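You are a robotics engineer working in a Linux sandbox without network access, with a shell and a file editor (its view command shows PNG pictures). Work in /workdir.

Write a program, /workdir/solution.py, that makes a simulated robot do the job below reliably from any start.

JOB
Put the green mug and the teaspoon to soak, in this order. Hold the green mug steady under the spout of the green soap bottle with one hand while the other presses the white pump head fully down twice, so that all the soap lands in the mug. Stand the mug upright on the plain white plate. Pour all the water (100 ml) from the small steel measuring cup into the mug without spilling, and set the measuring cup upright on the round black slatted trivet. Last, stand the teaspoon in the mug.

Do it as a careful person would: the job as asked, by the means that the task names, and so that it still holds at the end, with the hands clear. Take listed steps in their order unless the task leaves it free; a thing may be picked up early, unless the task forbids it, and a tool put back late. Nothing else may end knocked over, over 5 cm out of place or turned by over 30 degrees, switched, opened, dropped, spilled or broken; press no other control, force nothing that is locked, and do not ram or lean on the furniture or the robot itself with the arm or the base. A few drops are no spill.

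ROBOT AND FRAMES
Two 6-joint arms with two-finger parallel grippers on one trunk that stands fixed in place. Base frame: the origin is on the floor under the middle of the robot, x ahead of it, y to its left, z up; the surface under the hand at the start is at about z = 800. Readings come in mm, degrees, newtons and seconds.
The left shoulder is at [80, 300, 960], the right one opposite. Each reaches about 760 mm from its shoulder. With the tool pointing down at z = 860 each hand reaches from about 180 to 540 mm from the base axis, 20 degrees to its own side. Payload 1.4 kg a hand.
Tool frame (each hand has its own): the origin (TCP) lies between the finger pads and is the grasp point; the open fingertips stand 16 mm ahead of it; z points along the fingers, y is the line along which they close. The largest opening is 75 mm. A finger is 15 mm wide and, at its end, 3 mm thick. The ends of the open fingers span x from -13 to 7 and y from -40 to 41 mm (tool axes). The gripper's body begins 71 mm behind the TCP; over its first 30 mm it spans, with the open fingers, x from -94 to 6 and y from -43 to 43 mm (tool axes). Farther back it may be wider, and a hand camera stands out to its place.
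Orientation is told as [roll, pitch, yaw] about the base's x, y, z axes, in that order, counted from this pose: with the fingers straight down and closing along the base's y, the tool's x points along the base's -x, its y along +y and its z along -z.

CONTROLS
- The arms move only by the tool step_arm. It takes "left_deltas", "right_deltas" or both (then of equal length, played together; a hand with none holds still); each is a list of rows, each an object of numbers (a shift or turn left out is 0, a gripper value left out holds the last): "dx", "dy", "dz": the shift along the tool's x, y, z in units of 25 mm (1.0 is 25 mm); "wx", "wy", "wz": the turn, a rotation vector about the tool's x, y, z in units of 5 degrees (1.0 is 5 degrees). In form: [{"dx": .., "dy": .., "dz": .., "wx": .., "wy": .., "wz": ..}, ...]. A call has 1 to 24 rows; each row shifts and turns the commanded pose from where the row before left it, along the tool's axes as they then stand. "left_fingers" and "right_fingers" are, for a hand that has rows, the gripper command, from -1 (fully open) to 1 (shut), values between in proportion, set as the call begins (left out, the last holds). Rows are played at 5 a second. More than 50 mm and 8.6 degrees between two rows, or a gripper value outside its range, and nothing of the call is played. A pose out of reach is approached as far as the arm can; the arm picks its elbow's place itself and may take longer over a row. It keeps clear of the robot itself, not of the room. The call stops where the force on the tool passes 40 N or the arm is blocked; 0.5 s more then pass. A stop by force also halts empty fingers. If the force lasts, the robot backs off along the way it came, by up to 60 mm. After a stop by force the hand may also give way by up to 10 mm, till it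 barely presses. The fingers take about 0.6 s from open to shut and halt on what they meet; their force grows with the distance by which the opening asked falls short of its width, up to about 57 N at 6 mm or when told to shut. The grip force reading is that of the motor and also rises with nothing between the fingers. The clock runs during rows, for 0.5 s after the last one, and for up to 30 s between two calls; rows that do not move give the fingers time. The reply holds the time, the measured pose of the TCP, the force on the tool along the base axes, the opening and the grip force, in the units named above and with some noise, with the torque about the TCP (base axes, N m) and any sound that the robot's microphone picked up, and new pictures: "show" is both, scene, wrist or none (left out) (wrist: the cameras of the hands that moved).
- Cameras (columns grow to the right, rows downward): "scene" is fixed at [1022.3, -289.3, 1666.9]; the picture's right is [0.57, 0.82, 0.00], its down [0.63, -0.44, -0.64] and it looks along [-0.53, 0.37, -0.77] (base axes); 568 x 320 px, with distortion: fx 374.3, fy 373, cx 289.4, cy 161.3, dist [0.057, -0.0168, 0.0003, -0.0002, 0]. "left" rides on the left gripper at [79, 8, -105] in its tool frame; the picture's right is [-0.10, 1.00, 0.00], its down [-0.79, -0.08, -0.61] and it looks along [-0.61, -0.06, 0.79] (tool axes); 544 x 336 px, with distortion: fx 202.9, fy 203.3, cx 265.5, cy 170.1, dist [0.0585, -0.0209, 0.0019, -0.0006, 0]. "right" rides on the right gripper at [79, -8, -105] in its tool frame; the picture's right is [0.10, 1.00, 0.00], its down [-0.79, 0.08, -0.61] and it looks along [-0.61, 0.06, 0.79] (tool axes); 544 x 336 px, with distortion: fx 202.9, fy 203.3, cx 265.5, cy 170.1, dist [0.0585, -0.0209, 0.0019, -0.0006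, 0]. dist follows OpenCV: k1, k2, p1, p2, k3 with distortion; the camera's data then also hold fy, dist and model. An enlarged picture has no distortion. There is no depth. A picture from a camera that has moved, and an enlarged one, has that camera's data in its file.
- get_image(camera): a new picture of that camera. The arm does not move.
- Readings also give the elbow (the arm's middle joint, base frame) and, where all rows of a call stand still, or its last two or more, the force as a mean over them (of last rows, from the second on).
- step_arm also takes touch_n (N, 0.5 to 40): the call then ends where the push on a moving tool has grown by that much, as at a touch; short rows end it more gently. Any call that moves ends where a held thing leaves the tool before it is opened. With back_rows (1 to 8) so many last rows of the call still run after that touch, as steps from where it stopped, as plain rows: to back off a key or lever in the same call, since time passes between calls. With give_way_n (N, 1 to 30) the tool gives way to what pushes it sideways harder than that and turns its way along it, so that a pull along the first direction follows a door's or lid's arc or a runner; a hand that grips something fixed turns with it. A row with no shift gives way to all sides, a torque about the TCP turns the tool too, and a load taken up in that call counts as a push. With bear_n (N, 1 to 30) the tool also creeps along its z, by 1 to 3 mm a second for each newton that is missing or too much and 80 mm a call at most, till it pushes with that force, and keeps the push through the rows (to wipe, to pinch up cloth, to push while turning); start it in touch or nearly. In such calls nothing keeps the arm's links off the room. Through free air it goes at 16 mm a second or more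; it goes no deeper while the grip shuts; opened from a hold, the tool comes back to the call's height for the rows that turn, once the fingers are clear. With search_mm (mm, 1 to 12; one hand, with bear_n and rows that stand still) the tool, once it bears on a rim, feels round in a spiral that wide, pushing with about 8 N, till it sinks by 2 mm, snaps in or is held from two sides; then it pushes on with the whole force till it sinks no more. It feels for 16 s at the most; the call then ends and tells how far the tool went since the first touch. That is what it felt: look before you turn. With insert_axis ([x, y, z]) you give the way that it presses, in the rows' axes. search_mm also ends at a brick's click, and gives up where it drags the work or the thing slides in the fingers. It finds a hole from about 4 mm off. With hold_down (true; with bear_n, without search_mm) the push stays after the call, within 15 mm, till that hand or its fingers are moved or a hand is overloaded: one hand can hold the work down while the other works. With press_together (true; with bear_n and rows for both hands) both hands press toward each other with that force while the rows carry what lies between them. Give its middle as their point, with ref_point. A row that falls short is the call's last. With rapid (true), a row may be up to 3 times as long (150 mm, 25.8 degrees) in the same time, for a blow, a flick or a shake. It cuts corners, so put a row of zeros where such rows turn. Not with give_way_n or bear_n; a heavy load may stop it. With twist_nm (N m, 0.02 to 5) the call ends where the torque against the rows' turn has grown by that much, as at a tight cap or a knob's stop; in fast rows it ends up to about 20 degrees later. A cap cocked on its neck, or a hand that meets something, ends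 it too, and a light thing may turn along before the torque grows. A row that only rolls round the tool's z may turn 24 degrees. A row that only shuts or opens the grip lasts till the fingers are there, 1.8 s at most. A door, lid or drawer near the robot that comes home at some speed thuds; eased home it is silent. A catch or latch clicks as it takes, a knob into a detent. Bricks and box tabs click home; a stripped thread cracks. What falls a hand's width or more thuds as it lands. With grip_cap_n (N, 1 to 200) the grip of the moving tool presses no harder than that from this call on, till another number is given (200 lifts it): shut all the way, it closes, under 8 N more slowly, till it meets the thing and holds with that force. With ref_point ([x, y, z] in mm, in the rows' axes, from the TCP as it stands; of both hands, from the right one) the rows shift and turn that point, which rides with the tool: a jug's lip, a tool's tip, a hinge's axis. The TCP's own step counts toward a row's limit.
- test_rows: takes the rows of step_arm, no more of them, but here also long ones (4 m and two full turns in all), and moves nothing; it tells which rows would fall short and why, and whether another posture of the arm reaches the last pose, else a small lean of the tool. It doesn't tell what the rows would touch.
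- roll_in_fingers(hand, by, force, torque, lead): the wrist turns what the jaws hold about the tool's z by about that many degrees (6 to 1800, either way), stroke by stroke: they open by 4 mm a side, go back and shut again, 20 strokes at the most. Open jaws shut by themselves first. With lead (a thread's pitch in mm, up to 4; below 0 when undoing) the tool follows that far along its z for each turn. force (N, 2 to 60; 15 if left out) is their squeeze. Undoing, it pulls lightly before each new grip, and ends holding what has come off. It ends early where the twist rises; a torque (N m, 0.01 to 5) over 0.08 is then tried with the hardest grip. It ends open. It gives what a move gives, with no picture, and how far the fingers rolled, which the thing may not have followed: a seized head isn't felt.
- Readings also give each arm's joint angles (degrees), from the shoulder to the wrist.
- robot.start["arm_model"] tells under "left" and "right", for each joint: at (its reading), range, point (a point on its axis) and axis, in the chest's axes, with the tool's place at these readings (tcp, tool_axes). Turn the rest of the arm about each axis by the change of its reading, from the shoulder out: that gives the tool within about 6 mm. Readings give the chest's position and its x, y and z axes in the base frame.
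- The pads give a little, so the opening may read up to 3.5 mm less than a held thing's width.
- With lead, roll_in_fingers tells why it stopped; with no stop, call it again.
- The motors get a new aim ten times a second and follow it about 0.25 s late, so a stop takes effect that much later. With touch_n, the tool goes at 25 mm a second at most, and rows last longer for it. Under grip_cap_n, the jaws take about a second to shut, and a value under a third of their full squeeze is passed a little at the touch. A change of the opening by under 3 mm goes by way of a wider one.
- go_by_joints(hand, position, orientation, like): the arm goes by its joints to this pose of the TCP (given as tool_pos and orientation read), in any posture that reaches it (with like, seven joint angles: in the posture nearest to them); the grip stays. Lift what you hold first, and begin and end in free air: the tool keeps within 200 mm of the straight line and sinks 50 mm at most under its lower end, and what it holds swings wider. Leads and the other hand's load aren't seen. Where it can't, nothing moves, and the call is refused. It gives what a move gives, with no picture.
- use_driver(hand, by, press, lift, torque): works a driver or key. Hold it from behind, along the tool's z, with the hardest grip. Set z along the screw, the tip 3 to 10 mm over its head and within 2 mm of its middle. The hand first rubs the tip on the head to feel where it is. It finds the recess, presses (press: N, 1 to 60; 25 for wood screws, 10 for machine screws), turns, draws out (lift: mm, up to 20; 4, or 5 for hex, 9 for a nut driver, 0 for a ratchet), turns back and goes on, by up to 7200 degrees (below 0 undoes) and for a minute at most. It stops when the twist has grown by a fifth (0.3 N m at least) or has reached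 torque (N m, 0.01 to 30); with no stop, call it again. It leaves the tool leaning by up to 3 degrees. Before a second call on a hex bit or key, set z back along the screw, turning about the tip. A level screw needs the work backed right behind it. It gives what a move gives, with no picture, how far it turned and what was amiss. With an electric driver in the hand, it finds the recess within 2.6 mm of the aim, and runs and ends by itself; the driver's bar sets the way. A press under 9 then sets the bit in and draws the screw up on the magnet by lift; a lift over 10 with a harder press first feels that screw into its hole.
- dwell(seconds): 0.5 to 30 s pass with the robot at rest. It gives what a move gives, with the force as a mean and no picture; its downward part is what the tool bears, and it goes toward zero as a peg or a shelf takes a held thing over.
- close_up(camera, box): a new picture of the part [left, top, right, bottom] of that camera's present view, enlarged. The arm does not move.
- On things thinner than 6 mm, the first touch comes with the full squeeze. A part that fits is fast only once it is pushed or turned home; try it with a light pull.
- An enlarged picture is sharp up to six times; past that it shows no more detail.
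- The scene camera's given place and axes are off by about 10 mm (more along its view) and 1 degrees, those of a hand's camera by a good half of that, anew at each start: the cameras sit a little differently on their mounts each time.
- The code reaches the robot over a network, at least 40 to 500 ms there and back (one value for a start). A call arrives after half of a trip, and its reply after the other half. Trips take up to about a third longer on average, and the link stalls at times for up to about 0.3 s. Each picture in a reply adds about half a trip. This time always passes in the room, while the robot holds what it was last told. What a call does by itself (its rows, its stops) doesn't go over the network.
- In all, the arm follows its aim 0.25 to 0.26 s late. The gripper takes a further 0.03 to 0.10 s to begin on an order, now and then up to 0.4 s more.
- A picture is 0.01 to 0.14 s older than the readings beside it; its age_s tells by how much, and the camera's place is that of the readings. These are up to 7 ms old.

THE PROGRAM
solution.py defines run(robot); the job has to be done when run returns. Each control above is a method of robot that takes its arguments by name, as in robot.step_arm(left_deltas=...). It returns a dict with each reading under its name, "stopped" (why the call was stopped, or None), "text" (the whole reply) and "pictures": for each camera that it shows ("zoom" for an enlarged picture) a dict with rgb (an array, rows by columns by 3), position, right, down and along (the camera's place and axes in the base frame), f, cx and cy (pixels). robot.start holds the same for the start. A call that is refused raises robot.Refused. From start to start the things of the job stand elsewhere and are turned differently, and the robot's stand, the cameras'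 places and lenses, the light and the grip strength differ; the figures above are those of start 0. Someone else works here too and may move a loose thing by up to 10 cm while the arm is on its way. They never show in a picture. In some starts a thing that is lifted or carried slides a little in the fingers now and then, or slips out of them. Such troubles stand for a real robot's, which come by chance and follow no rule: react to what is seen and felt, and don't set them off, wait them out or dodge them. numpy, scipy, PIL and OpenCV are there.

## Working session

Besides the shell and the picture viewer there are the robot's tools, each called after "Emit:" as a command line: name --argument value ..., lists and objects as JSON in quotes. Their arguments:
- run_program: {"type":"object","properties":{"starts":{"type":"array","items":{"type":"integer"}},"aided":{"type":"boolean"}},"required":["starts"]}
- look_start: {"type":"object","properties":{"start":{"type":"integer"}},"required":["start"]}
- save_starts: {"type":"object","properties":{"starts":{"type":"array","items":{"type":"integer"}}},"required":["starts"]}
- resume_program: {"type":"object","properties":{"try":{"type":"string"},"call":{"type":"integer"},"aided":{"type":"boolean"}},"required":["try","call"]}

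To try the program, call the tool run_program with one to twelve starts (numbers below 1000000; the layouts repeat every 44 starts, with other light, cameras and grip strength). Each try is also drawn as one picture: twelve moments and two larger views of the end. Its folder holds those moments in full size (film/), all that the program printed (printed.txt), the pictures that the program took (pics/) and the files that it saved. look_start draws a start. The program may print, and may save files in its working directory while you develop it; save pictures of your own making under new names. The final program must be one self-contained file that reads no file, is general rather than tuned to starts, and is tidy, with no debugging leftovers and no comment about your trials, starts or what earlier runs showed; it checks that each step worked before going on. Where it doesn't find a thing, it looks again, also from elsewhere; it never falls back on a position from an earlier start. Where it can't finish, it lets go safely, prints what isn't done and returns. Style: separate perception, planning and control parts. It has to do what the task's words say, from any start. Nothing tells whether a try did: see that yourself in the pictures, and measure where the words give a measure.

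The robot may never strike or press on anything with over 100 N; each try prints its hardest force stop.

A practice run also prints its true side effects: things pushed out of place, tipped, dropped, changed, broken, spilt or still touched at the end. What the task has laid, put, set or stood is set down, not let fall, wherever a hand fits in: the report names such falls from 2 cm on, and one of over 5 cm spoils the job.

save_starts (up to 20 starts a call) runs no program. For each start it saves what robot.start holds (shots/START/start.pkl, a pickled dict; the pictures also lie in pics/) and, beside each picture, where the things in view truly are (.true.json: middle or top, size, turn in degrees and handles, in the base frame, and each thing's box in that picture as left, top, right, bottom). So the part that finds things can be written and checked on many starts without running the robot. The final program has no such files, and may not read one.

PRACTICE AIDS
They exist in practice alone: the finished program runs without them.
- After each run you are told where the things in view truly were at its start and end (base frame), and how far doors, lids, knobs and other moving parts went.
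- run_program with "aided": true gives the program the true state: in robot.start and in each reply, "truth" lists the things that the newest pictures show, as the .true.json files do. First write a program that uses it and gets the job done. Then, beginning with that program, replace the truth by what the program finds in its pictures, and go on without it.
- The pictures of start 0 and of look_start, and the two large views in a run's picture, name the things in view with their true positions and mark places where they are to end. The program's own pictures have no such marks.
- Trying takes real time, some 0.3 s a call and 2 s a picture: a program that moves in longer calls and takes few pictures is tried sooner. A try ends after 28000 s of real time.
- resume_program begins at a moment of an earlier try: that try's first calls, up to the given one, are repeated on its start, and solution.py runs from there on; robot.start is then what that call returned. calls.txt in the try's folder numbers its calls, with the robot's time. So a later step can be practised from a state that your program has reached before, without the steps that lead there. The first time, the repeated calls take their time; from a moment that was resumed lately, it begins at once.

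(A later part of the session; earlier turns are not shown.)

```bash
cd /workdir && cat src/a_geometry.py src/a_models.py; cat exp/devhooks.py; cat build.py
```

```text
"""Soak a mug and a teaspoon: soap, plate, water, trivet, spoon.

The file has five parts: geometry, perception, planning, control and the job itself.
Lengths are in mm, angles in degrees, forces in N. Poses are 4x4 matrices in the base frame.
"""
from collections import Counter
from contextlib import suppress
from dataclasses import dataclass, field, replace

import cv2
import numpy as np
from scipy.spatial.distance import cdist
from scipy.spatial.transform import Rotation

# ======================================================================================
# GEOMETRY: poses, the arms, the things of the job
# ======================================================================================

TABLE_Z = 800.0
SIDES = ("left", "right")
SIGN = {"left": 1.0, "right": -1.0}
UP = np.array([0.0, 0.0, 1.0])


class Trouble(Exception):
    """A step did not work out; it may be tried again."""


class GiveUp(Exception):
    """The job cannot be finished."""


def other_side(side):
    return "right" if side == "left" else "left"


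def wrap(angle):
    return (np.asarray(angle) + 180.0) % 360.0 - 180.0


def length(vectors):
    return np.linalg.norm(vectors, axis=-1)


def direction(azimuth):
    """Horizontal unit vectors."""
    a = np.radians(azimuth)
    return np.stack([np.cos(a), np.sin(a), np.zeros_like(a)], -1)


def azimuth_of(vectors):
    return np.degrees(np.arctan2(vectors[..., 1], vectors[..., 0]))


def shift(offset):
    offset = np.asarray(offset, float)
    result = np.tile(np.eye(4), offset.shape[:-1] + (1, 1))
    result[..., :3, 3] = offset
    return result


def turn(axis, angle):
    """Turn about the x, y or z axis."""
    angle = np.radians(np.asarray(angle, float))
    i, j = {"x": (1, 2), "y": (2, 0), "z": (0, 1)}[axis]
    result = np.tile(np.eye(4), angle.shape + (1, 1))
    result[..., i, i] = result[..., j, j] = np.cos(angle)
    result[..., j, i] = np.sin(angle)
    result[..., i, j] = -np.sin(angle)
    return result


def twist(six):
    """Pose from a shift and a rotation vector."""
    six = np.asarray(six, float)
    result = shift(six[..., :3])
    matrices = Rotation.from_rotvec(np.radians(six[..., 3:]).reshape(-1, 3)).as_matrix()
    result[..., :3, :3] = matrices.reshape(six.shape[:-1] + (3, 3))
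    return result


def untwist(poses):
    """Shift and rotation vector of a pose."""
    vectors = Rotation.from_matrix(poses[..., :3, :3].reshape(-1, 3, 3)).as_rotvec()
    return np.concatenate([poses[..., :3, 3], np.degrees(vectors).reshape(poses.shape[:-2] + (3,))], -1)


def inverse(poses):
    result = np.zeros_like(poses)
    result[..., :3, :3] = np.swapaxes(poses[..., :3, :3], -1, -2)
    result[..., :3, 3] = -(result[..., :3, :3] @ poses[..., :3, 3:])[..., 0]
    result[..., 3, 3] = 1.0
    return result


def carry(poses, points):
    """Points given in a frame, seen from the frame's parent."""
    points = np.asarray(points, float)
    if points.ndim == 1:
        return poses[..., :3, :3] @ points + poses[..., :3, 3]
    return points @ np.swapaxes(poses[..., :3, :3], -1, -2) + poses[..., None, :3, 3]


def standing(x, y, yaw=0.0, z=TABLE_Z):
    """Pose of a thing that stands upright."""
    x, y, yaw, z = np.broadcast_arrays(x, y, yaw, z)
    return shift(np.stack([x, y, z], -1)) @ turn("z", yaw)


def yaw_of(poses):
    return azimuth_of(poses[..., :3, 0])


def lean_of(poses):
    return np.degrees(np.arccos(np.clip(poses[..., 2, 2], -1.0, 1.0)))


def on_table(pose):
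    return pose[2, 3] < TABLE_Z + 4.0 and lean_of(pose) < 3.0


def stood_up(poses, level):
    """Where things with these poses stand once they are let go on a level."""
    return standing(poses[..., 0, 3], poses[..., 1, 3], yaw_of(poses), level)


def between(first, last, count):
    """Evenly spaced poses on the straight way from one pose to another."""
    return first @ twist(np.linspace(0.0, 1.0, count)[:, None] * untwist(inverse(first) @ last))


# ---- The arm. Joints: base yaw, shoulder, elbow, wrist pitch, wrist side, roll. ----

FINGERS_DOWN = np.diag([-1.0, 1.0, -1.0, 1.0])
UPPER_ARM = 264.0
FOREARM = np.array([245.0, 0.0, 60.0])
SHOULDER_OFFSET = 20.0
WRIST_LINK = 74.0
WRIST_TO_TCP = np.array([44.0, 0.0, 166.3])
JOINT_LOW = np.array([-130.0, -86.0, 16.0, -87.0, -87.0, -117.0])
JOINT_HIGH = np.array([130.0, 116.0, 173.0, 87.0, 87.0, 117.0])
STIFFNESS = np.array([80.0, 80.0, 80.0, 10.0, 10.0, 10.0])
DEADBAND = np.array([0.2, 0.55, 0.48, 0.4, 0.4, 0.35])


def arm_root(side):
    return np.array([60.0, 300.0 * SIGN[side], 960.0])


def pointing(position, heading, tilt):
    """Tool pose whose fingers close level and tilt from straight down toward a heading."""
    return shift(position) @ turn("z", heading) @ turn("y", -np.asarray(tilt, float)) @ FINGERS_DOWN


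def link_poses(joints, side):
    """Frames of the six joints, and the tool's."""
    q = np.moveaxis(np.asarray(joints, float), -1, 0)
    base = shift(arm_root(side)) @ turn("z", q[0])
    upper = base @ shift([SHOULDER_OFFSET, 0, 0]) @ turn("y", q[1])
    fore = upper @ shift([0, 0, UPPER_ARM]) @ turn("y", q[2] - 90.0)
    pitch = fore @ shift(FOREARM) @ turn("y", q[3] - 90.0)
    wrist = pitch @ shift([0, 0, -WRIST_LINK]) @ turn("x", q[4])
    roll = wrist @ turn("z", q[5])
    return base, upper, fore, pitch, wrist, roll, roll @ FINGERS_DOWN @ shift(WRIST_TO_TCP)


def forward(joints, side):
    return link_poses(joints, side)[-1]


def backward(poses, side):
    """Joint angles for tool poses; NaN where the wrist is out of reach."""
    wrist = carry(poses, -WRIST_TO_TCP) - arm_root(side)
    yaw = azimuth_of(wrist)
    hand = turn("z", -yaw) @ poses @ FINGERS_DOWN
    pitch = np.arctan2(hand[..., 0, 2], hand[..., 2, 2])
    sideways = np.degrees(np.arcsin(np.clip(-hand[..., 1, 2], -1.0, 1.0)))
    roll = np.degrees(np.arctan2(hand[..., 1, 0], hand[..., 1, 1]))
    out = length(wrist[..., :2]) - SHOULDER_OFFSET + WRIST_LINK * np.sin(pitch)
    up = wrist[..., 2] + WRIST_LINK * np.cos(pitch)
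    fore = length(FOREARM)
    cosine = (out ** 2 + up ** 2 - UPPER_ARM ** 2 - fore ** 2) / (2.0 * UPPER_ARM * fore)
    bend = np.arccos(np.where(np.abs(cosine) <= 1.0, cosine, np.nan))
    shoulder = np.degrees(np.arctan2(out, up) - np.arctan2(fore * np.sin(bend), UPPER_ARM + fore * np.cos(bend)))
    elbow = np.degrees(bend + np.arctan2(FOREARM[2], FOREARM[0]))
    return np.stack([yaw, shoulder, elbow, wrap(np.degrees(pitch) + 180.0 - shoulder - elbow), sideways, roll], -1)


def joint_room(joints):
    """Degrees left to the nearest joint limit; negative where there is no solution."""
    room = np.minimum(joints - JOINT_LOW, JOINT_HIGH - joints).min(-1)
    return np.where(np.isnan(room), -99.0, room)


def joint_sag(joints, side, point, weight):
    """How far the soft joints give under a weight that hangs at a point of the tool."""
    *frames, tool = link_poses(joints, side)
    where = carry(tool, point)
    torques = [(np.cross(where - frame[..., :3, 3], -UP) * frame[..., :3, axis]).sum(-1)
               for frame, axis in zip(frames, (2, 1, 1, 1, 0, 2))]
    return np.degrees(np.stack(torques, -1) / 1000.0 / STIFFNESS) * np.asarray(weight)[..., None]


def read_joints(reply, side):
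    rotation = Rotation.from_euler("xyz", reply[side + "_orientation"], degrees=True)
    tool = twist(np.r_[reply[side + "_tool_pos"], np.degrees(rotation.as_rotvec())]) @ FINGERS_DOWN
    joints = backward(tool, side)
    if np.isnan(joints).any() or joints[2] < 30.0:
        a, sign = reply[side + "_joint angles"], SIGN[side]
        joints = np.array([-sign * a[0], a[1], a[3], a[4], sign * (a[5] - 90.0), sign * a[6]])
    return joints
from a_geometry import *  # dev-only

# ---- Solids: upright drums (radius, bottom, top) and beads (x, y, z, radius). ----


def spaced(points, count):
    """Evenly spaced points on a line through the given ones."""
    points = np.asarray(points, float)
    way = np.r_[0.0, np.cumsum(length(np.diff(points, axis=0)))]
    return np.stack([np.interp(np.linspace(0.0, way[-1], count), way, column) for column in points.T], -1)


def beads(points, count, radius):
    return np.c_[spaced(points, count), np.full(count, float(radius))]


def arc(radius, height, first=-180.0, last=180.0):
    return radius * direction(np.linspace(first, last, 73)) + height * UP


def move_beads(poses, spheres):
    centres = carry(poses, spheres[..., :3])
    return np.concatenate([centres, np.broadcast_to(spheres[..., 3:], centres.shape[:-1] + (1,))], -1)


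def finger_beads(opening, sign):
    ridges = (beads([(4, 2, 14), (4, 2, -64)], 6, 2), beads([(-5, 2, 14), (-58, 4, -42), (-92, 4, -54)], 8, 2),
              beads([(3, 5, -12), (3, 22, -54), (3, 22, -64)], 5, 3), beads([(-28, 8, -12), (-57, 16, -43), (-91, 21, -60)], 4, 3))
    return (np.vstack(ridges) + [0, opening / 2.0, 0, 0]) * [1, sign, 1, 1]


PALM = np.vstack([beads([(-6, y, -78), (-82, y, -78)], 4, 14) for y in (-31, 0, 31)])
MOTOR = beads([(-44, 0, -108), (-44, 0, -166)], 3, 34)
CAMERA_STALK = np.vstack([beads([(0, 0, -117), (56, 0, -117)], 4, 12), [(84, 0, -113, 23)]])
LIMBS = ((4, beads([(0, 0, 20), (0, 0, 74)], 2, 42)), (2, beads([(0, 0, 0), (60, 0, 60)], 2, 46)),
         (2, beads([(95, 0, 60), (215, 0, 60)], 4, 36)), (1, beads([(0, 0, 60), (0, 0, 225)], 4, 42)))
FINGERTIP = np.array([5.0, 0.0, 15.0])
BEAM_MIDDLE, BEAM_HALF = np.array([40.0, 0.0, 755.0]), np.array([120.0, 435.0, 100.0])
MAST = (-35.0, 0.0, 30.0, 850.0, 2000.0)


def hand_parts(opening):
    """The convex parts of a hand, in its tool frame."""
    return [finger_beads(opening, 1), finger_beads(opening, -1), PALM, MOTOR, CAMERA_STALK]


def arm_parts(joints, side, opening):
    """The convex parts of a hand and its arm."""
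    frames = link_poses(joints, side)
    return ([move_beads(frames[-1], part) for part in hand_parts(opening)]
            + [move_beads(frames[link], part) for link, part in LIMBS])


@dataclass
class Solid:
    drums: tuple = ()
    beads: np.ndarray = field(default_factory=lambda: np.zeros((0, 4)))

    def parts(self):
        """The convex parts, each as beads."""
        drums = [np.vstack([beads(arc(radius, height), 13, 0)[1:] for height in (bottom, (bottom + top) / 2, top)])
                 for radius, bottom, top in self.drums]
        return drums + ([self.beads] if len(self.beads) else [])

    def filled(self):
        """All the beads, with big ones that fill the drums."""
        cores = [(0.0, 0.0, height, size) for radius, bottom, top in self.drums
                 for size in [min(radius, (top - bottom) / 2.0)] for height in (bottom + size, top - size)]
        return np.vstack(self.parts() + cores)


# Each thing's frame: origin under its axis (the spoon's: under its bowl), x toward its handle or spout.
MUG_RADIUS, MUG_HEIGHT, MUG_FLOOR = 39.0, 95.0, 6.0
CUP_RADIUS, CUP_HEIGHT = 39.0, 52.0
MUG_HANDLE = np.array([(42, 0, 80), (54, 0, 82), (65, 0, 76), (71, 0, 65), (71, 0, 52), (65, 0, 37), (54, 0, 25), (42, 0, 18)])
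SPOON_HANDLE = np.array([(22, 0, 10), (37, 0, 13), (52, 0, 12), (72, 0, 7.2), (95, 0, 3.2), (116, 0, 2.8)])
SPOON_TIP = np.array([-23.0, 0.0, 8.0])
PUMP_TOP, NOZZLE = np.array([0.0, 0.0, 176.0]), np.array([71.0, 0.0, 153.0])
PUMP_STROKE = 13.0
CARRIED = ("mug", "cup", "spoon")
# The upper faces of the supports: radii, and the heights at them.
PROFILES = {"plate": ((0.0, 62.0, 100.0), (6.5, 6.5, 19.0)), "trivet": ((0.0, 90.0), (18.0, 18.0))}

SOLIDS = {
    "mug": Solid(((MUG_RADIUS, 0, MUG_HEIGHT),), beads(MUG_HANDLE, 8, 8)),
    "cup": Solid(((CUP_RADIUS, 0, CUP_HEIGHT),), beads([(48, 0, 49), (117, 0, 49)], 6, 10)),
    "spoon": Solid((), np.vstack([beads(SPOON_HANDLE, 8, 4), beads([(-10, 0, 6), (10, 0, 6)], 2, 13)])),
    "bottle": Solid(((40, 0, 108), (17, 108, 176)), beads([(20, 0, 168), (71, 0, 168), (71, 0, 157)], 8, 4)),
    "plate": Solid(((100, 0, 20),)),
    "trivet": Solid(((90, 0, 18),)),
    "roll": Solid(((56, 0, 230),)),
    "jug": Solid(((62, 0, 145),)),
}
# ---- dev hooks (logging only) ----
import time as _time, traceback as _tb, os as _os, pickle as _pk
np.set_printoptions(precision=1,suppress=True,linewidth=220)
_LOG=None;_BL=[];_HELD=set();_TR={};_N=[0];_CLK=[0.]
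def _p(*a): print('%6.1f'%_CLK[0],*a,file=_LOG,flush=True)
_NAMES={'mug':'mug','cup':'measuring cup','spoon':'teaspoon','plate':'side plate','trivet':'trivet','bottle':'soap bottle'}
_CEN={'mug':(19,0,47.5),'cup':(43.5,0,26),'spoon':(47,0,7),'plate':(0,0,10),'trivet':(0,0,9),'bottle':(0,0,66)}
def _err(B,name):
    t=_TR.get(_NAMES.get(name))
    if t is None or name not in B.anchor: return ''
    P=B.pose(name);e=carry(P,_CEN[name])-t['centre']
    return 'err%s y%d tilt %d/%s'%(e.round().astype(int),wrap(yaw_of(P)+180*(name=='spoon')-t['yaw']) if name in('mug','cup','spoon') else 0,lean_of(P),t.get('tilt'))
class _Proxy:
    def __init__(s,r): s._r=r;s.start=r.start;s.Refused=r.Refused;s._note(r.start)
    def _note(s,r):
        if 'clock' in r: _CLK[0]=r['clock']
        for t in r.get('truth') or ():
            o=_TR.get(t['name']);_TR[t['name']]=t
            if o and _BL and _LOG and t['name']!='soap pump':
                d=np.subtract(t['centre'],o['centre']);n={v:k for k,v in _NAMES.items()}.get(t['name'])
                if (length(d)>2.5 or abs(wrap(t.get('yaw',0)-o.get('yaw',0)))>3) and n not in _BL[0].holder and n not in _HELD: _p('MOVED',t['name'],d,wrap(t.get('yaw',0)-o.get('yaw',0)))
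            if _BL: _HELD.discard({v:k for k,v in _NAMES.items()}.get(t['name']))
        if _BL: _HELD.update(_BL[0].holder)
    def __getattr__(s,k):
        f=getattr(s._r,k)
        def g(**kw):
            r=f(**kw);s._note(r)
            if k=='step_arm':
                sd='left' if 'left_deltas' in kw else 'right'
                _p('      step',sd[0],len(kw[sd+'_deltas']),np.array(r[sd+'_tool_pos']),'w',r[sd+'_gripper_width'],'F',np.array(r[sd+'_contact_force']),r['stopped'] or '',*[l for l in r['text'].split('\n') if 'sound' in l.lower() or 'short' in l.lower() or 'heard' in l.lower()])
            return r
        return g
def _wrap(cls,name,after=None,before=None):
    f=getattr(cls,name)
    def g(self,*a,**k):
        if before: before(self,*a,**k)
        r=f(self,*a,**k)
        if after: after(self,r,*a,**k)
        return r
    setattr(cls,name,g)
def _draw(view,S):
    sc=1 if view.size[0]>700 else 1.5
    im=cv2.resize(view.rgb,None,fx=sc,fy=sc,interpolation=cv2.INTER_CUBIC);B=S.belief
    for name in B.anchor:
        eye=S._hide_others(view,name);o=Outline.of(name);px,nr,dp,fc=view.project(o,(eye@B.pose(name))[None])
        seen=view.cover[view.cells(px[0])]>dp[0]
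        for p,n,f,m,s,d in zip(px[0],nr[0],fc[0],o.marks,seen,dp[0]):
            if not f or d<20 or abs(p).max()>5000: continue
            p=(p+.5)*sc-.5;t=np.array([-n[1],n[0]])*1.5*sc
            if m[7]==0: cv2.line(im,tuple(np.int32((p-t)*16)),tuple(np.int32((p+t)*16)),(255,0,0) if s else (0,0,255),1,cv2.LINE_AA,4)
    _N[0]+=1;cv2.imwrite('v%03d.jpg'%_N[0],im[...,::-1],[cv2.IMWRITE_JPEG_QUALITY,88]);return _N[0]
_FITS={}
def _see_before(S,view,name,shifted=None,fits=None): S.last=None
def _see_after(S,r,view,name,shifted=None,fits=None):
    if shifted is None: _FITS.setdefault(name,[]).append('-' if S.last is None else '%s%.2f/%.1f/%d'%({True:'',False:'F',None:'?'}[r],S.last.fit,S.last.share,S.last.surprise))
_wrap(Sight,'see',_see_after,_see_before)
def _track_after(S,r,view,*a):
    _p('   view',_draw(view,S),view.camera,' '.join('%s:%s'%(k,','.join(v)) for k,v in _FITS.items() if set(v)!={'-'}),list(S.turn_votes) or '');_FITS.clear()
_wrap(Sight,'track_all',_track_after)
_wrap(Sight,'find',lambda S,r,view,name,*a:_p('   find',view.camera,name,r,'%.2f/%.1f'%(S.first.fit,S.first.share) if hasattr(S,'first') else '',_err(S.belief,name)))
_wrap(Sight,'choose_hold',lambda S,r,views,*a:_p('   hold',[_draw(v,S) for v in views],r,np.round(np.array(S.results)*100),_err(S.belief,'spoon')))
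def _ss(S,r,view):
    _p('  spoon_stands',view.camera,r,'%.2f/%.1f'%(S.last.fit,S.last.share));_pk.dump((view.rgb,view.f,view.centre,inverse(S.belief.camera(view.camera))@S.belief.pose('mug')),open('stands%d.pkl'%_N[0],'wb'))
_wrap(Sight,'spoon_stands',_ss)
_wrap(Scout,'check',lambda s,r,side,names:_p('  check',side,r,*['| %s %s'%(n,_err(s.belief,n)) for n in names]))
def _surv(s,r):
    _BL[:]=[s.belief]
    for n in s.belief.anchor: _p('  have',n,s.belief.pose(n)[:2,3],'%d'%yaw_of(s.belief.pose(n)),n in s.sure,_err(s.belief,n))
    for sd in SIDES: _p('  cal',sd,s.belief._part((sd,'offset'),None),s.belief._part((sd,'base'),None)[:3])
    tb=s.sight.table;cv2.imwrite('table.png',np.uint8(np.dstack([tb.inside*120,np.minimum(tb._room*2,255),(tb._clutter==0)*255]))[::-1,::-1])
_wrap(Scout,'survey',_surv)
_wrap(Scout,'look_at',before=lambda s,p,e:_p('look_at',p))
_wrap(Router,'route',lambda s,r,a,b:_p('    route',s.space.side,None if r is None else len(r),'m%d'%s.margin,'gaps',s.end_gaps,'to',b))
_wrap(Arm,'settle',lambda s,r,*a:_p('    settled',s.side,'miss %.1f W %.1f'%(s.miss(),s.weight())))
_wrap(Job,'reach_over',lambda s,r,name,st:_p('PICK',name,r[0],GRASPS[name].index(r[1]),s.planner.totals[:3],untwist(r[2]@inverse(r[1].meant))[3:]))
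_wrap(Job,'bring',lambda s,r,side,st,c,*a:_p('BROUGHT',st.name,type(st).__name__,st.meets,r,'%.1f'%c[r or 0]))
_wrap(Job,'on_pump',lambda s,r,side,touch:_p('  on_pump',r,carry(s.belief.tool(side),FINGERTIP)-carry(touch,FINGERTIP),'tilt %d'%(180-lean_of(touch))))
def _rec(s):
    _p('RECOVER',_N[0]);_pk.dump((s.belief.__dict__,s.sight.table.__dict__),open('belief%d.pkl'%_N[0],'wb'))
_wrap(Job,'recover',before=_rec)
_oi=Trouble.__init__
def _ti(self,*a): _p('TROUBLE',*a);_oi(self,*a)
Trouble.__init__=_ti
_run=run
def run(robot):
    global _LOG
    cv2.setNumThreads(1);_LOG=open('log.txt','w');t0=_time.process_time()
    try: _run(_Proxy(robot))
    except Exception: _tb.print_exc(file=_LOG);print('CRASH',_tb.format_exc()[-400:])
    _p('cpu',_time.process_time()-t0);_LOG.close()
import sys,re
parts=['a_geometry','a_models','b_perception','c_planning','d_control','e_job']
dev='dev' in sys.argv
out=[]
for p in parts:
    lines=open(f'/workdir/src/{p}.py').read().split('\n')
    lines=[l for l in lines if not ('# dev-only' in l and (l.startswith('from ') or not dev))]
    out.append('\n'.join(lines).strip('\n'))
text='\n\n\n'.join(out)+'\n'
if dev: text+='\n\n'+open('/workdir/exp/devhooks.py').read()
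open('/workdir/solution.py','w').write(text)
compile(text,'solution.py','exec');print(len(text.split('\n')),'lines',('DEV' if dev else 'FINAL'))
```

```bash
cd /workdir && sed -n 1,380p src/b_perception.py
```

```text
from a_models import *  # dev-only

# ======================================================================================
# PERCEPTION: outlines of the things, matched to pictures and fused in one belief
# ======================================================================================

# A mark is a point of a thing with what a picture should show there. Its columns: point (3),
# tangent (3), radius of the tube whose outline it lies on (signed), cue, weight.
EDGE, GREEN, NOT_GREEN, DARK, PLAIN, BUSY = range(6)


def marks(points, count, radius=0.0, cue=EDGE, weight=1.0):
    """Marks along a line; with a radius, along both outlines of a tube round it."""
    cuts = spaced(points, 2 * count + 1)
    tangents = np.diff(cuts[::2], axis=0)
    rows = np.c_[cuts[1::2], tangents / length(tangents)[:, None]]
    return np.vstack([np.c_[rows, np.tile([offset, cue, weight], (count, 1))] for offset in {radius, -radius}])


def upright(bottom, top):
    return [(0, 0, bottom), (0, 0, top)]


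def both_sides(points, count, **options):
    return [marks(np.asarray(points) * [1, sign, 1], count, **options) for sign in (1, -1)]


CUP_HANDLE_SIDE = np.array([(43, 7.3, 50.4), (85, 8.3, 50.4), (114, 9.8, 50.2), (122, 7.6, 50.3), (125.5, 2, 50.3)])
SPOON_BOWL_SIDE = np.array([(-23, 0, 9), (-21, 5.4, 9), (-14, 11, 8.5), (-4, 14, 8.4), (5, 14.6, 8.3), (13, 13, 8.4), (21.5, 6, 8.7)])

# For each thing: the marks that look alike from every side, and those that tell how it is turned.
MARKS = {
    "mug": ([marks(arc(37.4, 94.6), 28), marks(arc(37, 1.7), 20, weight=0.7), marks(upright(8, 90), 7, 38.4),
             *[marks(arc(35.5, z), 12, cue=GREEN) for z in (20, 47, 75)], marks(arc(18, 95), 6, cue=NOT_GREEN, weight=2)],
            [marks(MUG_HANDLE, 10, 5.7), marks(MUG_HANDLE[1:-1], 8, cue=GREEN, weight=1.5)]),
    "cup": ([marks(arc(38.8, 52), 32), marks(upright(8, 48), 3, 36.8, weight=0.4), marks(arc(36.4, 0.5), 16, weight=0.3),
             marks(arc(20, 52), 6, cue=NOT_GREEN), marks(upright(15, 35), 3, 55, PLAIN, 0.4)],
            both_sides(CUP_HANDLE_SIDE, 10)),
    "spoon": ([marks(arc(6, 8), 5, cue=BUSY), marks(arc(42, 0), 8, cue=PLAIN, weight=0.5)],
              [*both_sides(SPOON_BOWL_SIDE, 10), marks(SPOON_HANDLE[:4], 6, 1.7), marks(SPOON_HANDLE[3:], 6, 2.9),
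               marks(SPOON_HANDLE[1:], 5, 17, PLAIN, 0.5), marks([(130, -9, 3), (130, 9, 3)], 2, cue=PLAIN)]),
    "bottle": ([marks(upright(8, 96), 8, 39.3), marks(arc(38.4, 1), 20, weight=0.7), marks(arc(39.2, 100.5), 16, weight=0.3),
                marks(upright(120, 131), 2, 15.5), marks(arc(15, 175.5), 10, weight=0.5),
                *[marks(arc(r, z), 8, cue=GREEN) for r, z in ((36.5, 17), (36.5, 90), (24, 109), (10, 124))],
                marks(arc(7, 176), 4, cue=NOT_GREEN)],
               [marks([(17, 0, 167.8), (72, 0, 167.8)], 7, 3.0, weight=0.8), marks([(20, 0, 168), (70, 0, 168)], 4, cue=NOT_GREEN),
                *[marks(arc(40, z, -50, 50), 5, weight=0.7) for z in (29.5, 80)],
                *both_sides([(24.6, 31.5, 33), (24.6, 31.5, 75)], 3, weight=0.7),
                *[marks(arc(39, z, -42, 42), 5, cue=NOT_GREEN) for z in (40, 68)], marks(arc(36.5, 54, 70, 290), 12, cue=GREEN)]),
    "plate": ([marks(arc(99.4, 19.2), 48), marks(arc(68, 19), 12, cue=PLAIN), marks(arc(30, 19), 5, cue=PLAIN)], []),
    "trivet": ([marks(arc(90.3, 16), 48), marks(arc(85, 18), 24, cue=DARK), marks(arc(25, 17), 8, cue=NOT_GREEN)], []),
    "roll": ([marks(arc(55.6, 230), 24), marks(arc(20, 229.5), 12), marks(upright(10, 225), 10, 55.5), marks(arc(55.7, 0), 16),
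              marks(upright(40, 150), 5, 25, PLAIN)], []),
    "jug": ([marks(arc(60, 145), 28), marks(upright(10, 70), 4, 52), marks(upright(70, 135), 4, 56.5),
             marks(arc(50, 1), 20), marks(arc(30, 100), 6, cue=NOT_GREEN)], []),
}
CORES = {"mug": (35.0, 4.0, 92.0), "cup": (35.0, 4.0, 49.0), "bottle": (36.0, 4.0, 97.0)}


@dataclass
class Outline:
    marks: np.ndarray
    core: tuple = None

    @classmethod
    def of(cls, name, body=True, turned=True, on_table=True):
        rows = np.vstack(MARKS[name][0] * body + MARKS[name][1] * turned).astype(np.float32)
        return cls(rows if on_table else rows[rows[:, 7] != PLAIN], CORES.get(name))

    @classmethod
    def of_fingers(cls, opening):
        outer = np.array([(6, 3.1, 12), (6, 5, 0), (6, 8.4, -15), (6, 14.9, -30), (6, 21.2, -45), (6, 24.2, -54)])
        inner = np.array([(-7, 0.2, 14), (-20, 0.7, 2), (-35, 1.8, -14), (-48, 2.6, -29)])
        apart = [0, opening / 2.0, 0]
        return cls(np.vstack(both_sides(outer + apart, 12) + both_sides(inner + apart, 9)).astype(np.float32))

    def behind_core(self, points, rays):
        """Which points the thing's own body hides."""
        if self.core is None:
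            return np.zeros(points.shape[:-1], bool)
        radius, bottom, top = self.core
        x, y, z = np.moveaxis(points, -1, 0)
        dx, dy, dz = np.moveaxis(rays, -1, 0)
        a, b = dx * dx + dy * dy + 1e-6, x * dx + y * dy
        root = np.sqrt(np.maximum(b * b - a * (x * x + y * y - radius ** 2), 0.0))
        dz = np.where(dz == 0, 1e-6, dz)
        low, high = (bottom - z) / dz, (top - z) / dz
        enter = np.maximum(np.maximum((-b - root) / a, np.minimum(low, high)), 0.0)
        return enter < np.minimum((-b + root) / a, np.maximum(low, high))


def camera_pose(picture):
    pose = shift(picture["position"])
    axes = np.stack([picture[axis] for axis in ("right", "down", "along")], -1)
    pose[:3, :3] = Rotation.from_matrix(axes).as_matrix()
    return pose


def pinhole(picture, f, centre, size):
    """The picture as a plain pinhole camera would have taken it, and where it has content."""
    lens = np.array([[picture["f"], 0, picture["cx"]], [0, picture.get("fy", picture["f"]), picture["cy"]], [0, 0, 1]])
    plain = np.array([[f, 0, centre[0]], [0, f, centre[1]], [0, 0, 1]])
    u, v = cv2.initUndistortRectifyMap(lens, np.asarray(picture.get("dist", np.zeros(5))), None, plain, size, cv2.CV_32FC1)
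    height, width = picture["rgb"].shape[:2]
    inset = np.minimum(np.minimum(u, width - 1 - u), np.minimum(v, height - 1 - v))
    return cv2.remap(picture["rgb"], u, v, cv2.INTER_LINEAR, borderMode=cv2.BORDER_REPLICATE), np.maximum(inset, 0.0)


def ramp(values, low, high):
    return np.clip((values - low) / (high - low), 0.0, 1.0)


class View:
    """Pictures from one place, joined and turned into maps of the cues."""

    def __init__(self, camera, pictures):
        self.camera, self.f = camera, float(pictures[0]["f"])
        corners = np.array([(np.array([(0, 0), p["rgb"].shape[1::-1]]) - (p["cx"], p["cy"])) * self.f / p["f"] for p in pictures])
        self.centre = -corners[:, 0].min(0)
        self.size = tuple(int(n) for n in corners[:, 1].max(0) + self.centre)
        total, share = np.zeros(self.size[::-1] + (3,), np.float32), np.zeros(self.size[::-1], np.float32)
        for picture in pictures:
            rgb, inset = pinhole(picture, self.f, self.centre, self.size)
            total += rgb * (inset + 1e-4)[..., None]
            share += inset + 1e-4
        self.rgb = (total / share[..., None]).astype(np.uint8)
        self.blank = share < 2.5
        self.cover = np.where(self.blank, 0, np.inf).astype(np.float32)
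        self._find_cues()

    def _find_cues(self):
        smooth = cv2.GaussianBlur(self.rgb.astype(np.float32), (0, 0), 0.9)
        gx, gy = (cv2.Sobel(smooth, cv2.CV_32F, *order, scale=0.125) for order in ((1, 0), (0, 1)))
        power, doubled = cv2.cartToPolar((gx * gx - gy * gy).mean(-1), 2.0 * (gx * gy).mean(-1))
        slope = np.sqrt(power)
        grain = float(np.clip(np.percentile(slope[::3, ::3], 35), 0.35, 1.2))
        dx, dy = (np.int16(50.0 * part) for part in cv2.polarToCart(slope, doubled / 2.0))
        ridge = cv2.Canny(dx, dy, 90.0 * grain, 140.0 * grain, L2gradient=True) > 0
        strength = (ridge * slope / (slope + 4.0 * grain)).astype(np.float32)
        self._edges, self._blurred = cv2.merge(cv2.polarToCart(strength, doubled)), (None, None)

        red, green, blue = cv2.split(smooth + 6.0)
        bright, dim = np.maximum(np.maximum(red, green), blue), np.minimum(np.minimum(red, green), blue)
        white = np.percentile(bright[::3, ::3], 92)
        greenness = ramp(1.0 - np.maximum(red, blue) / green, 0.08, 0.22)
        calm = 1.0 - ramp(cv2.blur(slope, (3, 3)), 2.0 + 2.0 * grain, 5.0 + 3.0 * grain)
        plain = calm * ramp(bright / white, 0.33, 0.48) * ramp(dim / bright, 0.7, 0.78)
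        cues = [np.ones_like(red), greenness, 1.0 - greenness, 1.0 - ramp(bright / white, 0.6, 0.8), plain, 1.0 - calm]
        self.cues = np.stack([np.uint8(255.0 * cue) for cue in cues], -1)

    def edges(self, blur):
        """Thin edges as vectors of twice their normal's angle, spread over some pixels."""
        blur = 1.5 ** round(np.log(blur) / np.log(1.5))
        if self._blurred[0] != blur:
            self._blurred = blur, cv2.GaussianBlur(self._edges, (0, 0), blur) * np.float32(2.5 * blur)
        return self._blurred[1]

    def pixels(self, points):
        """Pixels of points that are given in the camera's frame."""
        return points[..., :2] * (self.f / np.maximum(points[..., 2:], 10.0)) + self.centre.astype(points.dtype)

    def cells(self, pixels):
        u, v = (np.clip(pixels[..., i] + 0.5, 0, self.size[i] - 1).astype(np.int32) for i in (0, 1))
        return v, u

    def hide(self, parts):
        """Note the convex parts (in the camera's frame) that may stand before a thing."""
        self.cover.fill(np.inf)
        rim = direction(np.arange(0.0, 360.0, 45.0))
        for part in sorted(parts, key=lambda part: -part[:, 2].mean()):
            part = part[part[:, 2] > 15.0]
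            if len(part):
                points = (part[:, None, :3] + (part[:, None, 3:] + 2.0) * rim).reshape(-1, 3)
                hull = cv2.convexHull(np.int32(np.clip(self.pixels(points), -5000, 5000)))
                cv2.fillConvexPoly(self.cover, hull, float(part[:, 2].mean()))
        self.cover[self.blank] = 0.0

    def project(self, outline, poses):
        """Pixels, normals and depths of the marks, and which of them face the camera."""
        poses = poses.astype(np.float32) if len(poses) > 10 else poses
        points, tangents, radii = outline.marks[:, :3], outline.marks[:, 3:6], outline.marks[:, 6:7]
        rays = inverse(poses)[:, None, :3, 3] - points
        across = np.cross(tangents, rays)
        distance = np.sqrt((across * across).sum(-1, keepdims=True)) + 1e-6
        across /= distance
        sine = np.clip(radii / distance, -0.9, 0.9)
        normals = np.sqrt(1.0 - sine * sine) * across + sine * np.cross(across, tangents)
        points = points + radii * normals
        rotations = np.swapaxes(poses[:, :3, :3], 1, 2)
        inside = points @ rotations + poses[:, None, :3, 3]
        normals = (normals @ rotations)[..., :2]
        normals /= np.sqrt((normals * normals).sum(-1, keepdims=True)) + 1e-9
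        return self.pixels(inside), normals, inside[..., 2], ~outline.behind_core(points, rays)

    def strength(self, cells, normals, blur):
        """How strong an edge with these normals lies at these cells; negative for one that crosses."""
        field, (x, y) = self.edges(blur)[cells], np.moveaxis(normals, -1, 0)
        return np.clip(field[..., 0] * (x * x - y * y) + field[..., 1] * 2.0 * x * y, -0.5, 0.8)

    def judge(self, outline, poses, blur):
        """For each pose: how well what is seen of the thing fits (about 0 to 1), and how much is seen."""
        cue, weights = outline.marks[:, 7].astype(int), outline.marks[:, 8]
        fits, shares = [], []
        for chunk in np.array_split(poses, 1 + len(poses) * len(cue) // 100000):
            pixels, normals, depths, facing = self.project(outline, chunk)
            cells = self.cells(pixels)
            seen = weights * (facing & (self.cover[cells] > np.maximum(depths, 0.0)) & (depths > 20.0))
            edge, colour = seen * (cue == EDGE), seen * (cue != EDGE)
            fit = (edge * self.strength(cells, normals, blur)).sum(1) / (0.8 * edge.sum(1) + 1.0)
            fits.append(fit - (colour * (1.0 - self.cues[cells + (cue,)] / np.float32(255))).sum(1) / (colour.sum(1) + 1.0))
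            shares.append(seen.sum(1) / np.maximum((weights * facing).sum(1), 0.6 * weights.sum()))
        return np.concatenate(fits), np.concatenate(shares)


def evidence(fit, share):
    return share * (fit - 0.15)


@dataclass
class Match:
    """A thing's pose in one view, as a twist from the expected one."""
    step: np.ndarray
    information: np.ndarray
    fit: float
    share: float
    surprise: float


def normal_motion(view, outline, pose, step):
    """The marks at a pose, and how far each moves across its edge for each part of a twist."""
    pixels, normals, depths, facing = view.project(outline, pose @ twist(step + np.vstack([np.zeros(6), 0.01 * np.eye(6)])))
    seen = facing[0] & (view.cover[view.cells(pixels[0])] > np.maximum(depths[0], 0.0)) & (depths[0] > 20.0)
    seen &= outline.marks[:, 7] == EDGE
    jacobian = ((pixels[1:] - pixels[0]) * normals[0]).sum(-1).T / 0.01
    return pixels[0][seen], normals[0][seen], depths[0][seen], outline.marks[seen, 8], jacobian[seen]


def refine(view, outline, pose, prior, step):
    """Pull the outline onto the nearest edges."""
    offsets, information = np.arange(-8.0, 8.5, 0.5), np.zeros((6, 6))
    for width in (3.0, 2.5, 2.0, 1.6, 1.4, 1.4):
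        pixels, normals, depths, weights, jacobian = normal_motion(view, outline, pose, step)
        cells = view.cells(pixels[:, None] + offsets[:, None] * normals[:, None])
        pull = np.maximum(view.strength(cells, normals[:, None], 0.7), 0.0) ** 2 * np.exp(-0.5 * (offsets / width) ** 2)
        total = pull.sum(1) + 1e-9
        variance = (0.7 ** 2 + (0.7 * view.f / depths) ** 2) * max(1.0, len(pixels) / 16.0)
        weighted = jacobian.T * (weights * total / (total + 0.3) / variance)
        information = weighted @ jacobian
        step = step + np.linalg.solve(information + prior, weighted @ (pull @ offsets / total) - prior @ step)
    fit, share = view.judge(outline, (pose @ twist(step))[None], 1.5)
    return Match(step, information, float(fit[0]), float(share[0]), float(step @ prior @ step))


def match(view, outline, pose, spread, rng):
    """The best fit among the poses that a covariance round the expected one allows."""
    root, prior = np.linalg.cholesky(spread), np.linalg.inv(spread)
    jacobian = normal_motion(view, outline, pose, np.zeros(6))[-1]
    doubt = np.sqrt(((jacobian @ root) ** 2).sum(1).mean()) if len(jacobian) else 0.0
    best, scale = np.zeros((1, 6)), 1.3
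    while doubt * scale > 1.2:
        count = int(np.clip(60.0 * doubt * scale, 150, 1500))
        tries = np.vstack([best, best[np.arange(count) % len(best)] + scale * rng.standard_normal((count, 6))])
        merit = evidence(*view.judge(outline, pose @ twist(tries @ root.T), np.clip(doubt * scale / 3.5, 1.5, 6.0)))
        best, scale = tries[np.argsort(0.006 * (tries ** 2).sum(1) - merit)[:20]], 0.5 * scale
    found = [refine(view, outline, pose, prior, step) for step in np.vstack([np.zeros(6), best[:3] @ root.T])[:1 + 3 * (len(best) > 1)]]
    return max(found, key=lambda m: evidence(m.fit, m.share) - 0.006 * m.surprise)


class Belief:
    """A Kalman filter over the errors of cameras and arms and over the poses of the things.

    Each block of the state has six numbers. A thing's block is a twist from its anchor, which lies
    in the base frame or, while the thing is held, in the tool frame of its holder.
    """

    ARM_DOUBT = {"offset": [0.7, 0.7, 0.7, 3.5, 1.5, 1.5], "base": [15, 8, 10, 0.2, 0.2, 0.2],
                 "mount": [4.5, 4.5, 4.5, 0.5, 0.5, 0.5], "slack": [0.12, 0.15, 0.15, 0.25, 0.25, 0.25]}
    MATCH_FLOOR = np.diag(np.square([0.6, 0.6, 0.6, 0.6, 0.6, 1.0]))

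    def __init__(self, start):
        doubts = {"scene": [10, 10, 16, 1, 1, 1], **{name: np.ones(6) for name in SOLIDS},
                  **{(side, part): doubt for side in SIDES for part, doubt in self.ARM_DOUBT.items()}}
        self.block = {key: slice(6 * i, 6 * i + 6) for i, key in enumerate(doubts)}
        self.state = np.zeros(6 * len(doubts))
        self.spread = np.diag(np.square(np.concatenate(list(doubts.values()))))
        self.anchor, self.holder = {}, {}
        self.scene = camera_pose(start["pictures"]["scene"])
        self.joints = {side: read_joints(start, side) for side in SIDES}
        self.opening = {side: start[side + "_gripper_width"] for side in SIDES}
        self.mount = {}
        for side in SIDES:
            read = forward(self.joints[side], side)
            self.mount[side] = inverse(read) @ camera_pose(start["pictures"][side])
            self.tell(lambda x: self.tool(side, x)[..., :3, 3] - read[:3, 3], [6.0, 6.0, 6.0])

    def _part(self, key, x):
        return (self.state if x is None else x)[..., self.block[key]]

    def model_joints(self, side, x=None):
        """The angles at which the links truly stand."""
        return self.joints[side] + self._part((side, "offset"), x) + self._part((side, "slack"), x)

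    def base(self, side, x=None):
        return shift(arm_root(side)) @ twist(self._part((side, "base"), x)) @ shift(-arm_root(side))

    def tool(self, side, x=None):
        return self.base(side, x) @ forward(self.model_joints(side, x), side)

    def camera(self, camera, x=None):
        if camera == "scene":
            return self.scene @ twist(self._part("scene", x))
        return self.tool(camera, x) @ self.mount[camera] @ twist(self._part((camera, "mount"), x))

    def local(self, name, x=None):
        """A thing's pose in its holder's tool frame, or in the base frame if it has no holder."""
        return self.anchor[name] @ twist(self._part(name, x))

    def pose(self, name, x=None):
        return self.tool(self.holder[name], x) @ self.local(name, x) if name in self.holder else self.local(name, x)

    def parts(self, without=()):
        """The convex parts of the arms and of the things."""
        arms = [move_beads(self.base(side), part) for side in SIDES
                for part in arm_parts(self.model_joints(side), side, self.opening[side])]
        return arms + [move_beads(self.pose(name), part) for name in self.anchor if name not in without
                       for part in SOLIDS[name].parts()]

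    def _neighbours(self):
        return self.state + np.vstack([np.zeros_like(self.state), 0.01 * np.eye(len(self.state))])

    def linearise(self, function):
        """A pose that depends on the state, and how it twists as the state changes."""
        poses = function(self._neighbours())
        return poses[0], untwist(inverse(poses[0]) @ poses[1:]).T / 0.01

    def doubt(self, function):
        """The standard deviations of a pose that depends on the state."""
        jacobian = self.linearise(function)[1]
        return np.sqrt(np.diag(jacobian @ self.spread @ jacobian.T))

    def _update(self, jacobian, information, pull):
        cross = self.spread @ jacobian.T
        gain = cross @ np.linalg.inv(np.eye(len(pull)) + information @ jacobian @ cross)
        self.state = self.state + gain @ pull
        spread = self.spread - gain @ information @ cross.T
        self.spread = (spread + spread.T) / 2.0

    def tell(self, function, doubt):
        """Take in that a function of the state is zero, within these standard deviations."""
        values, information = function(self._neighbours()), np.diag(1.0 / np.square(doubt))
        self._update((values[1:] - values[0]).T / 0.01, information, -information @ values[0])

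    def absorb(self, jacobian, found):
        """Take in a match of the pose that has this jacobian."""
        pull = (np.linalg.inv(jacobian @ self.spread @ jacobian.T) + found.information) @ found.step
        damping = np.linalg.inv(np.eye(6) + found.information @ self.MATCH_FLOOR)
        self._update(jacobian, damping @ found.information, damping @ pull)

    def loosen(self, key, doubt):
        self.spread[self.block[key], self.block[key]] += np.diag(np.square(doubt))

    def shake(self, name, doubt):
        """A thing may have shifted: on the table, or (in the tool's axes) between the fingers."""
        change, local = np.eye(6), self.local(name)
        if name in self.holder:
            change = untwist(inverse(local) @ twist(0.01 * change) @ local).T / 0.01
        self.spread[self.block[name], self.block[name]] += change @ np.diag(np.square(doubt)) @ change.T

    def define(self, name, function, doubt, holder=None):
        """Give a thing a new pose, as a function of the state, with some more doubt."""
        self.anchor[name], jacobian = self.linearise(function)
        change = np.eye(len(self.state))
        change[self.block[name]] = jacobian
        self.spread = change @ self.spread @ change.T
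        self.state[self.block[name]] = 0.0
        self.loosen(name, doubt)
        self.holder.pop(name, None)
        if holder:
            self.holder[name] = holder
```

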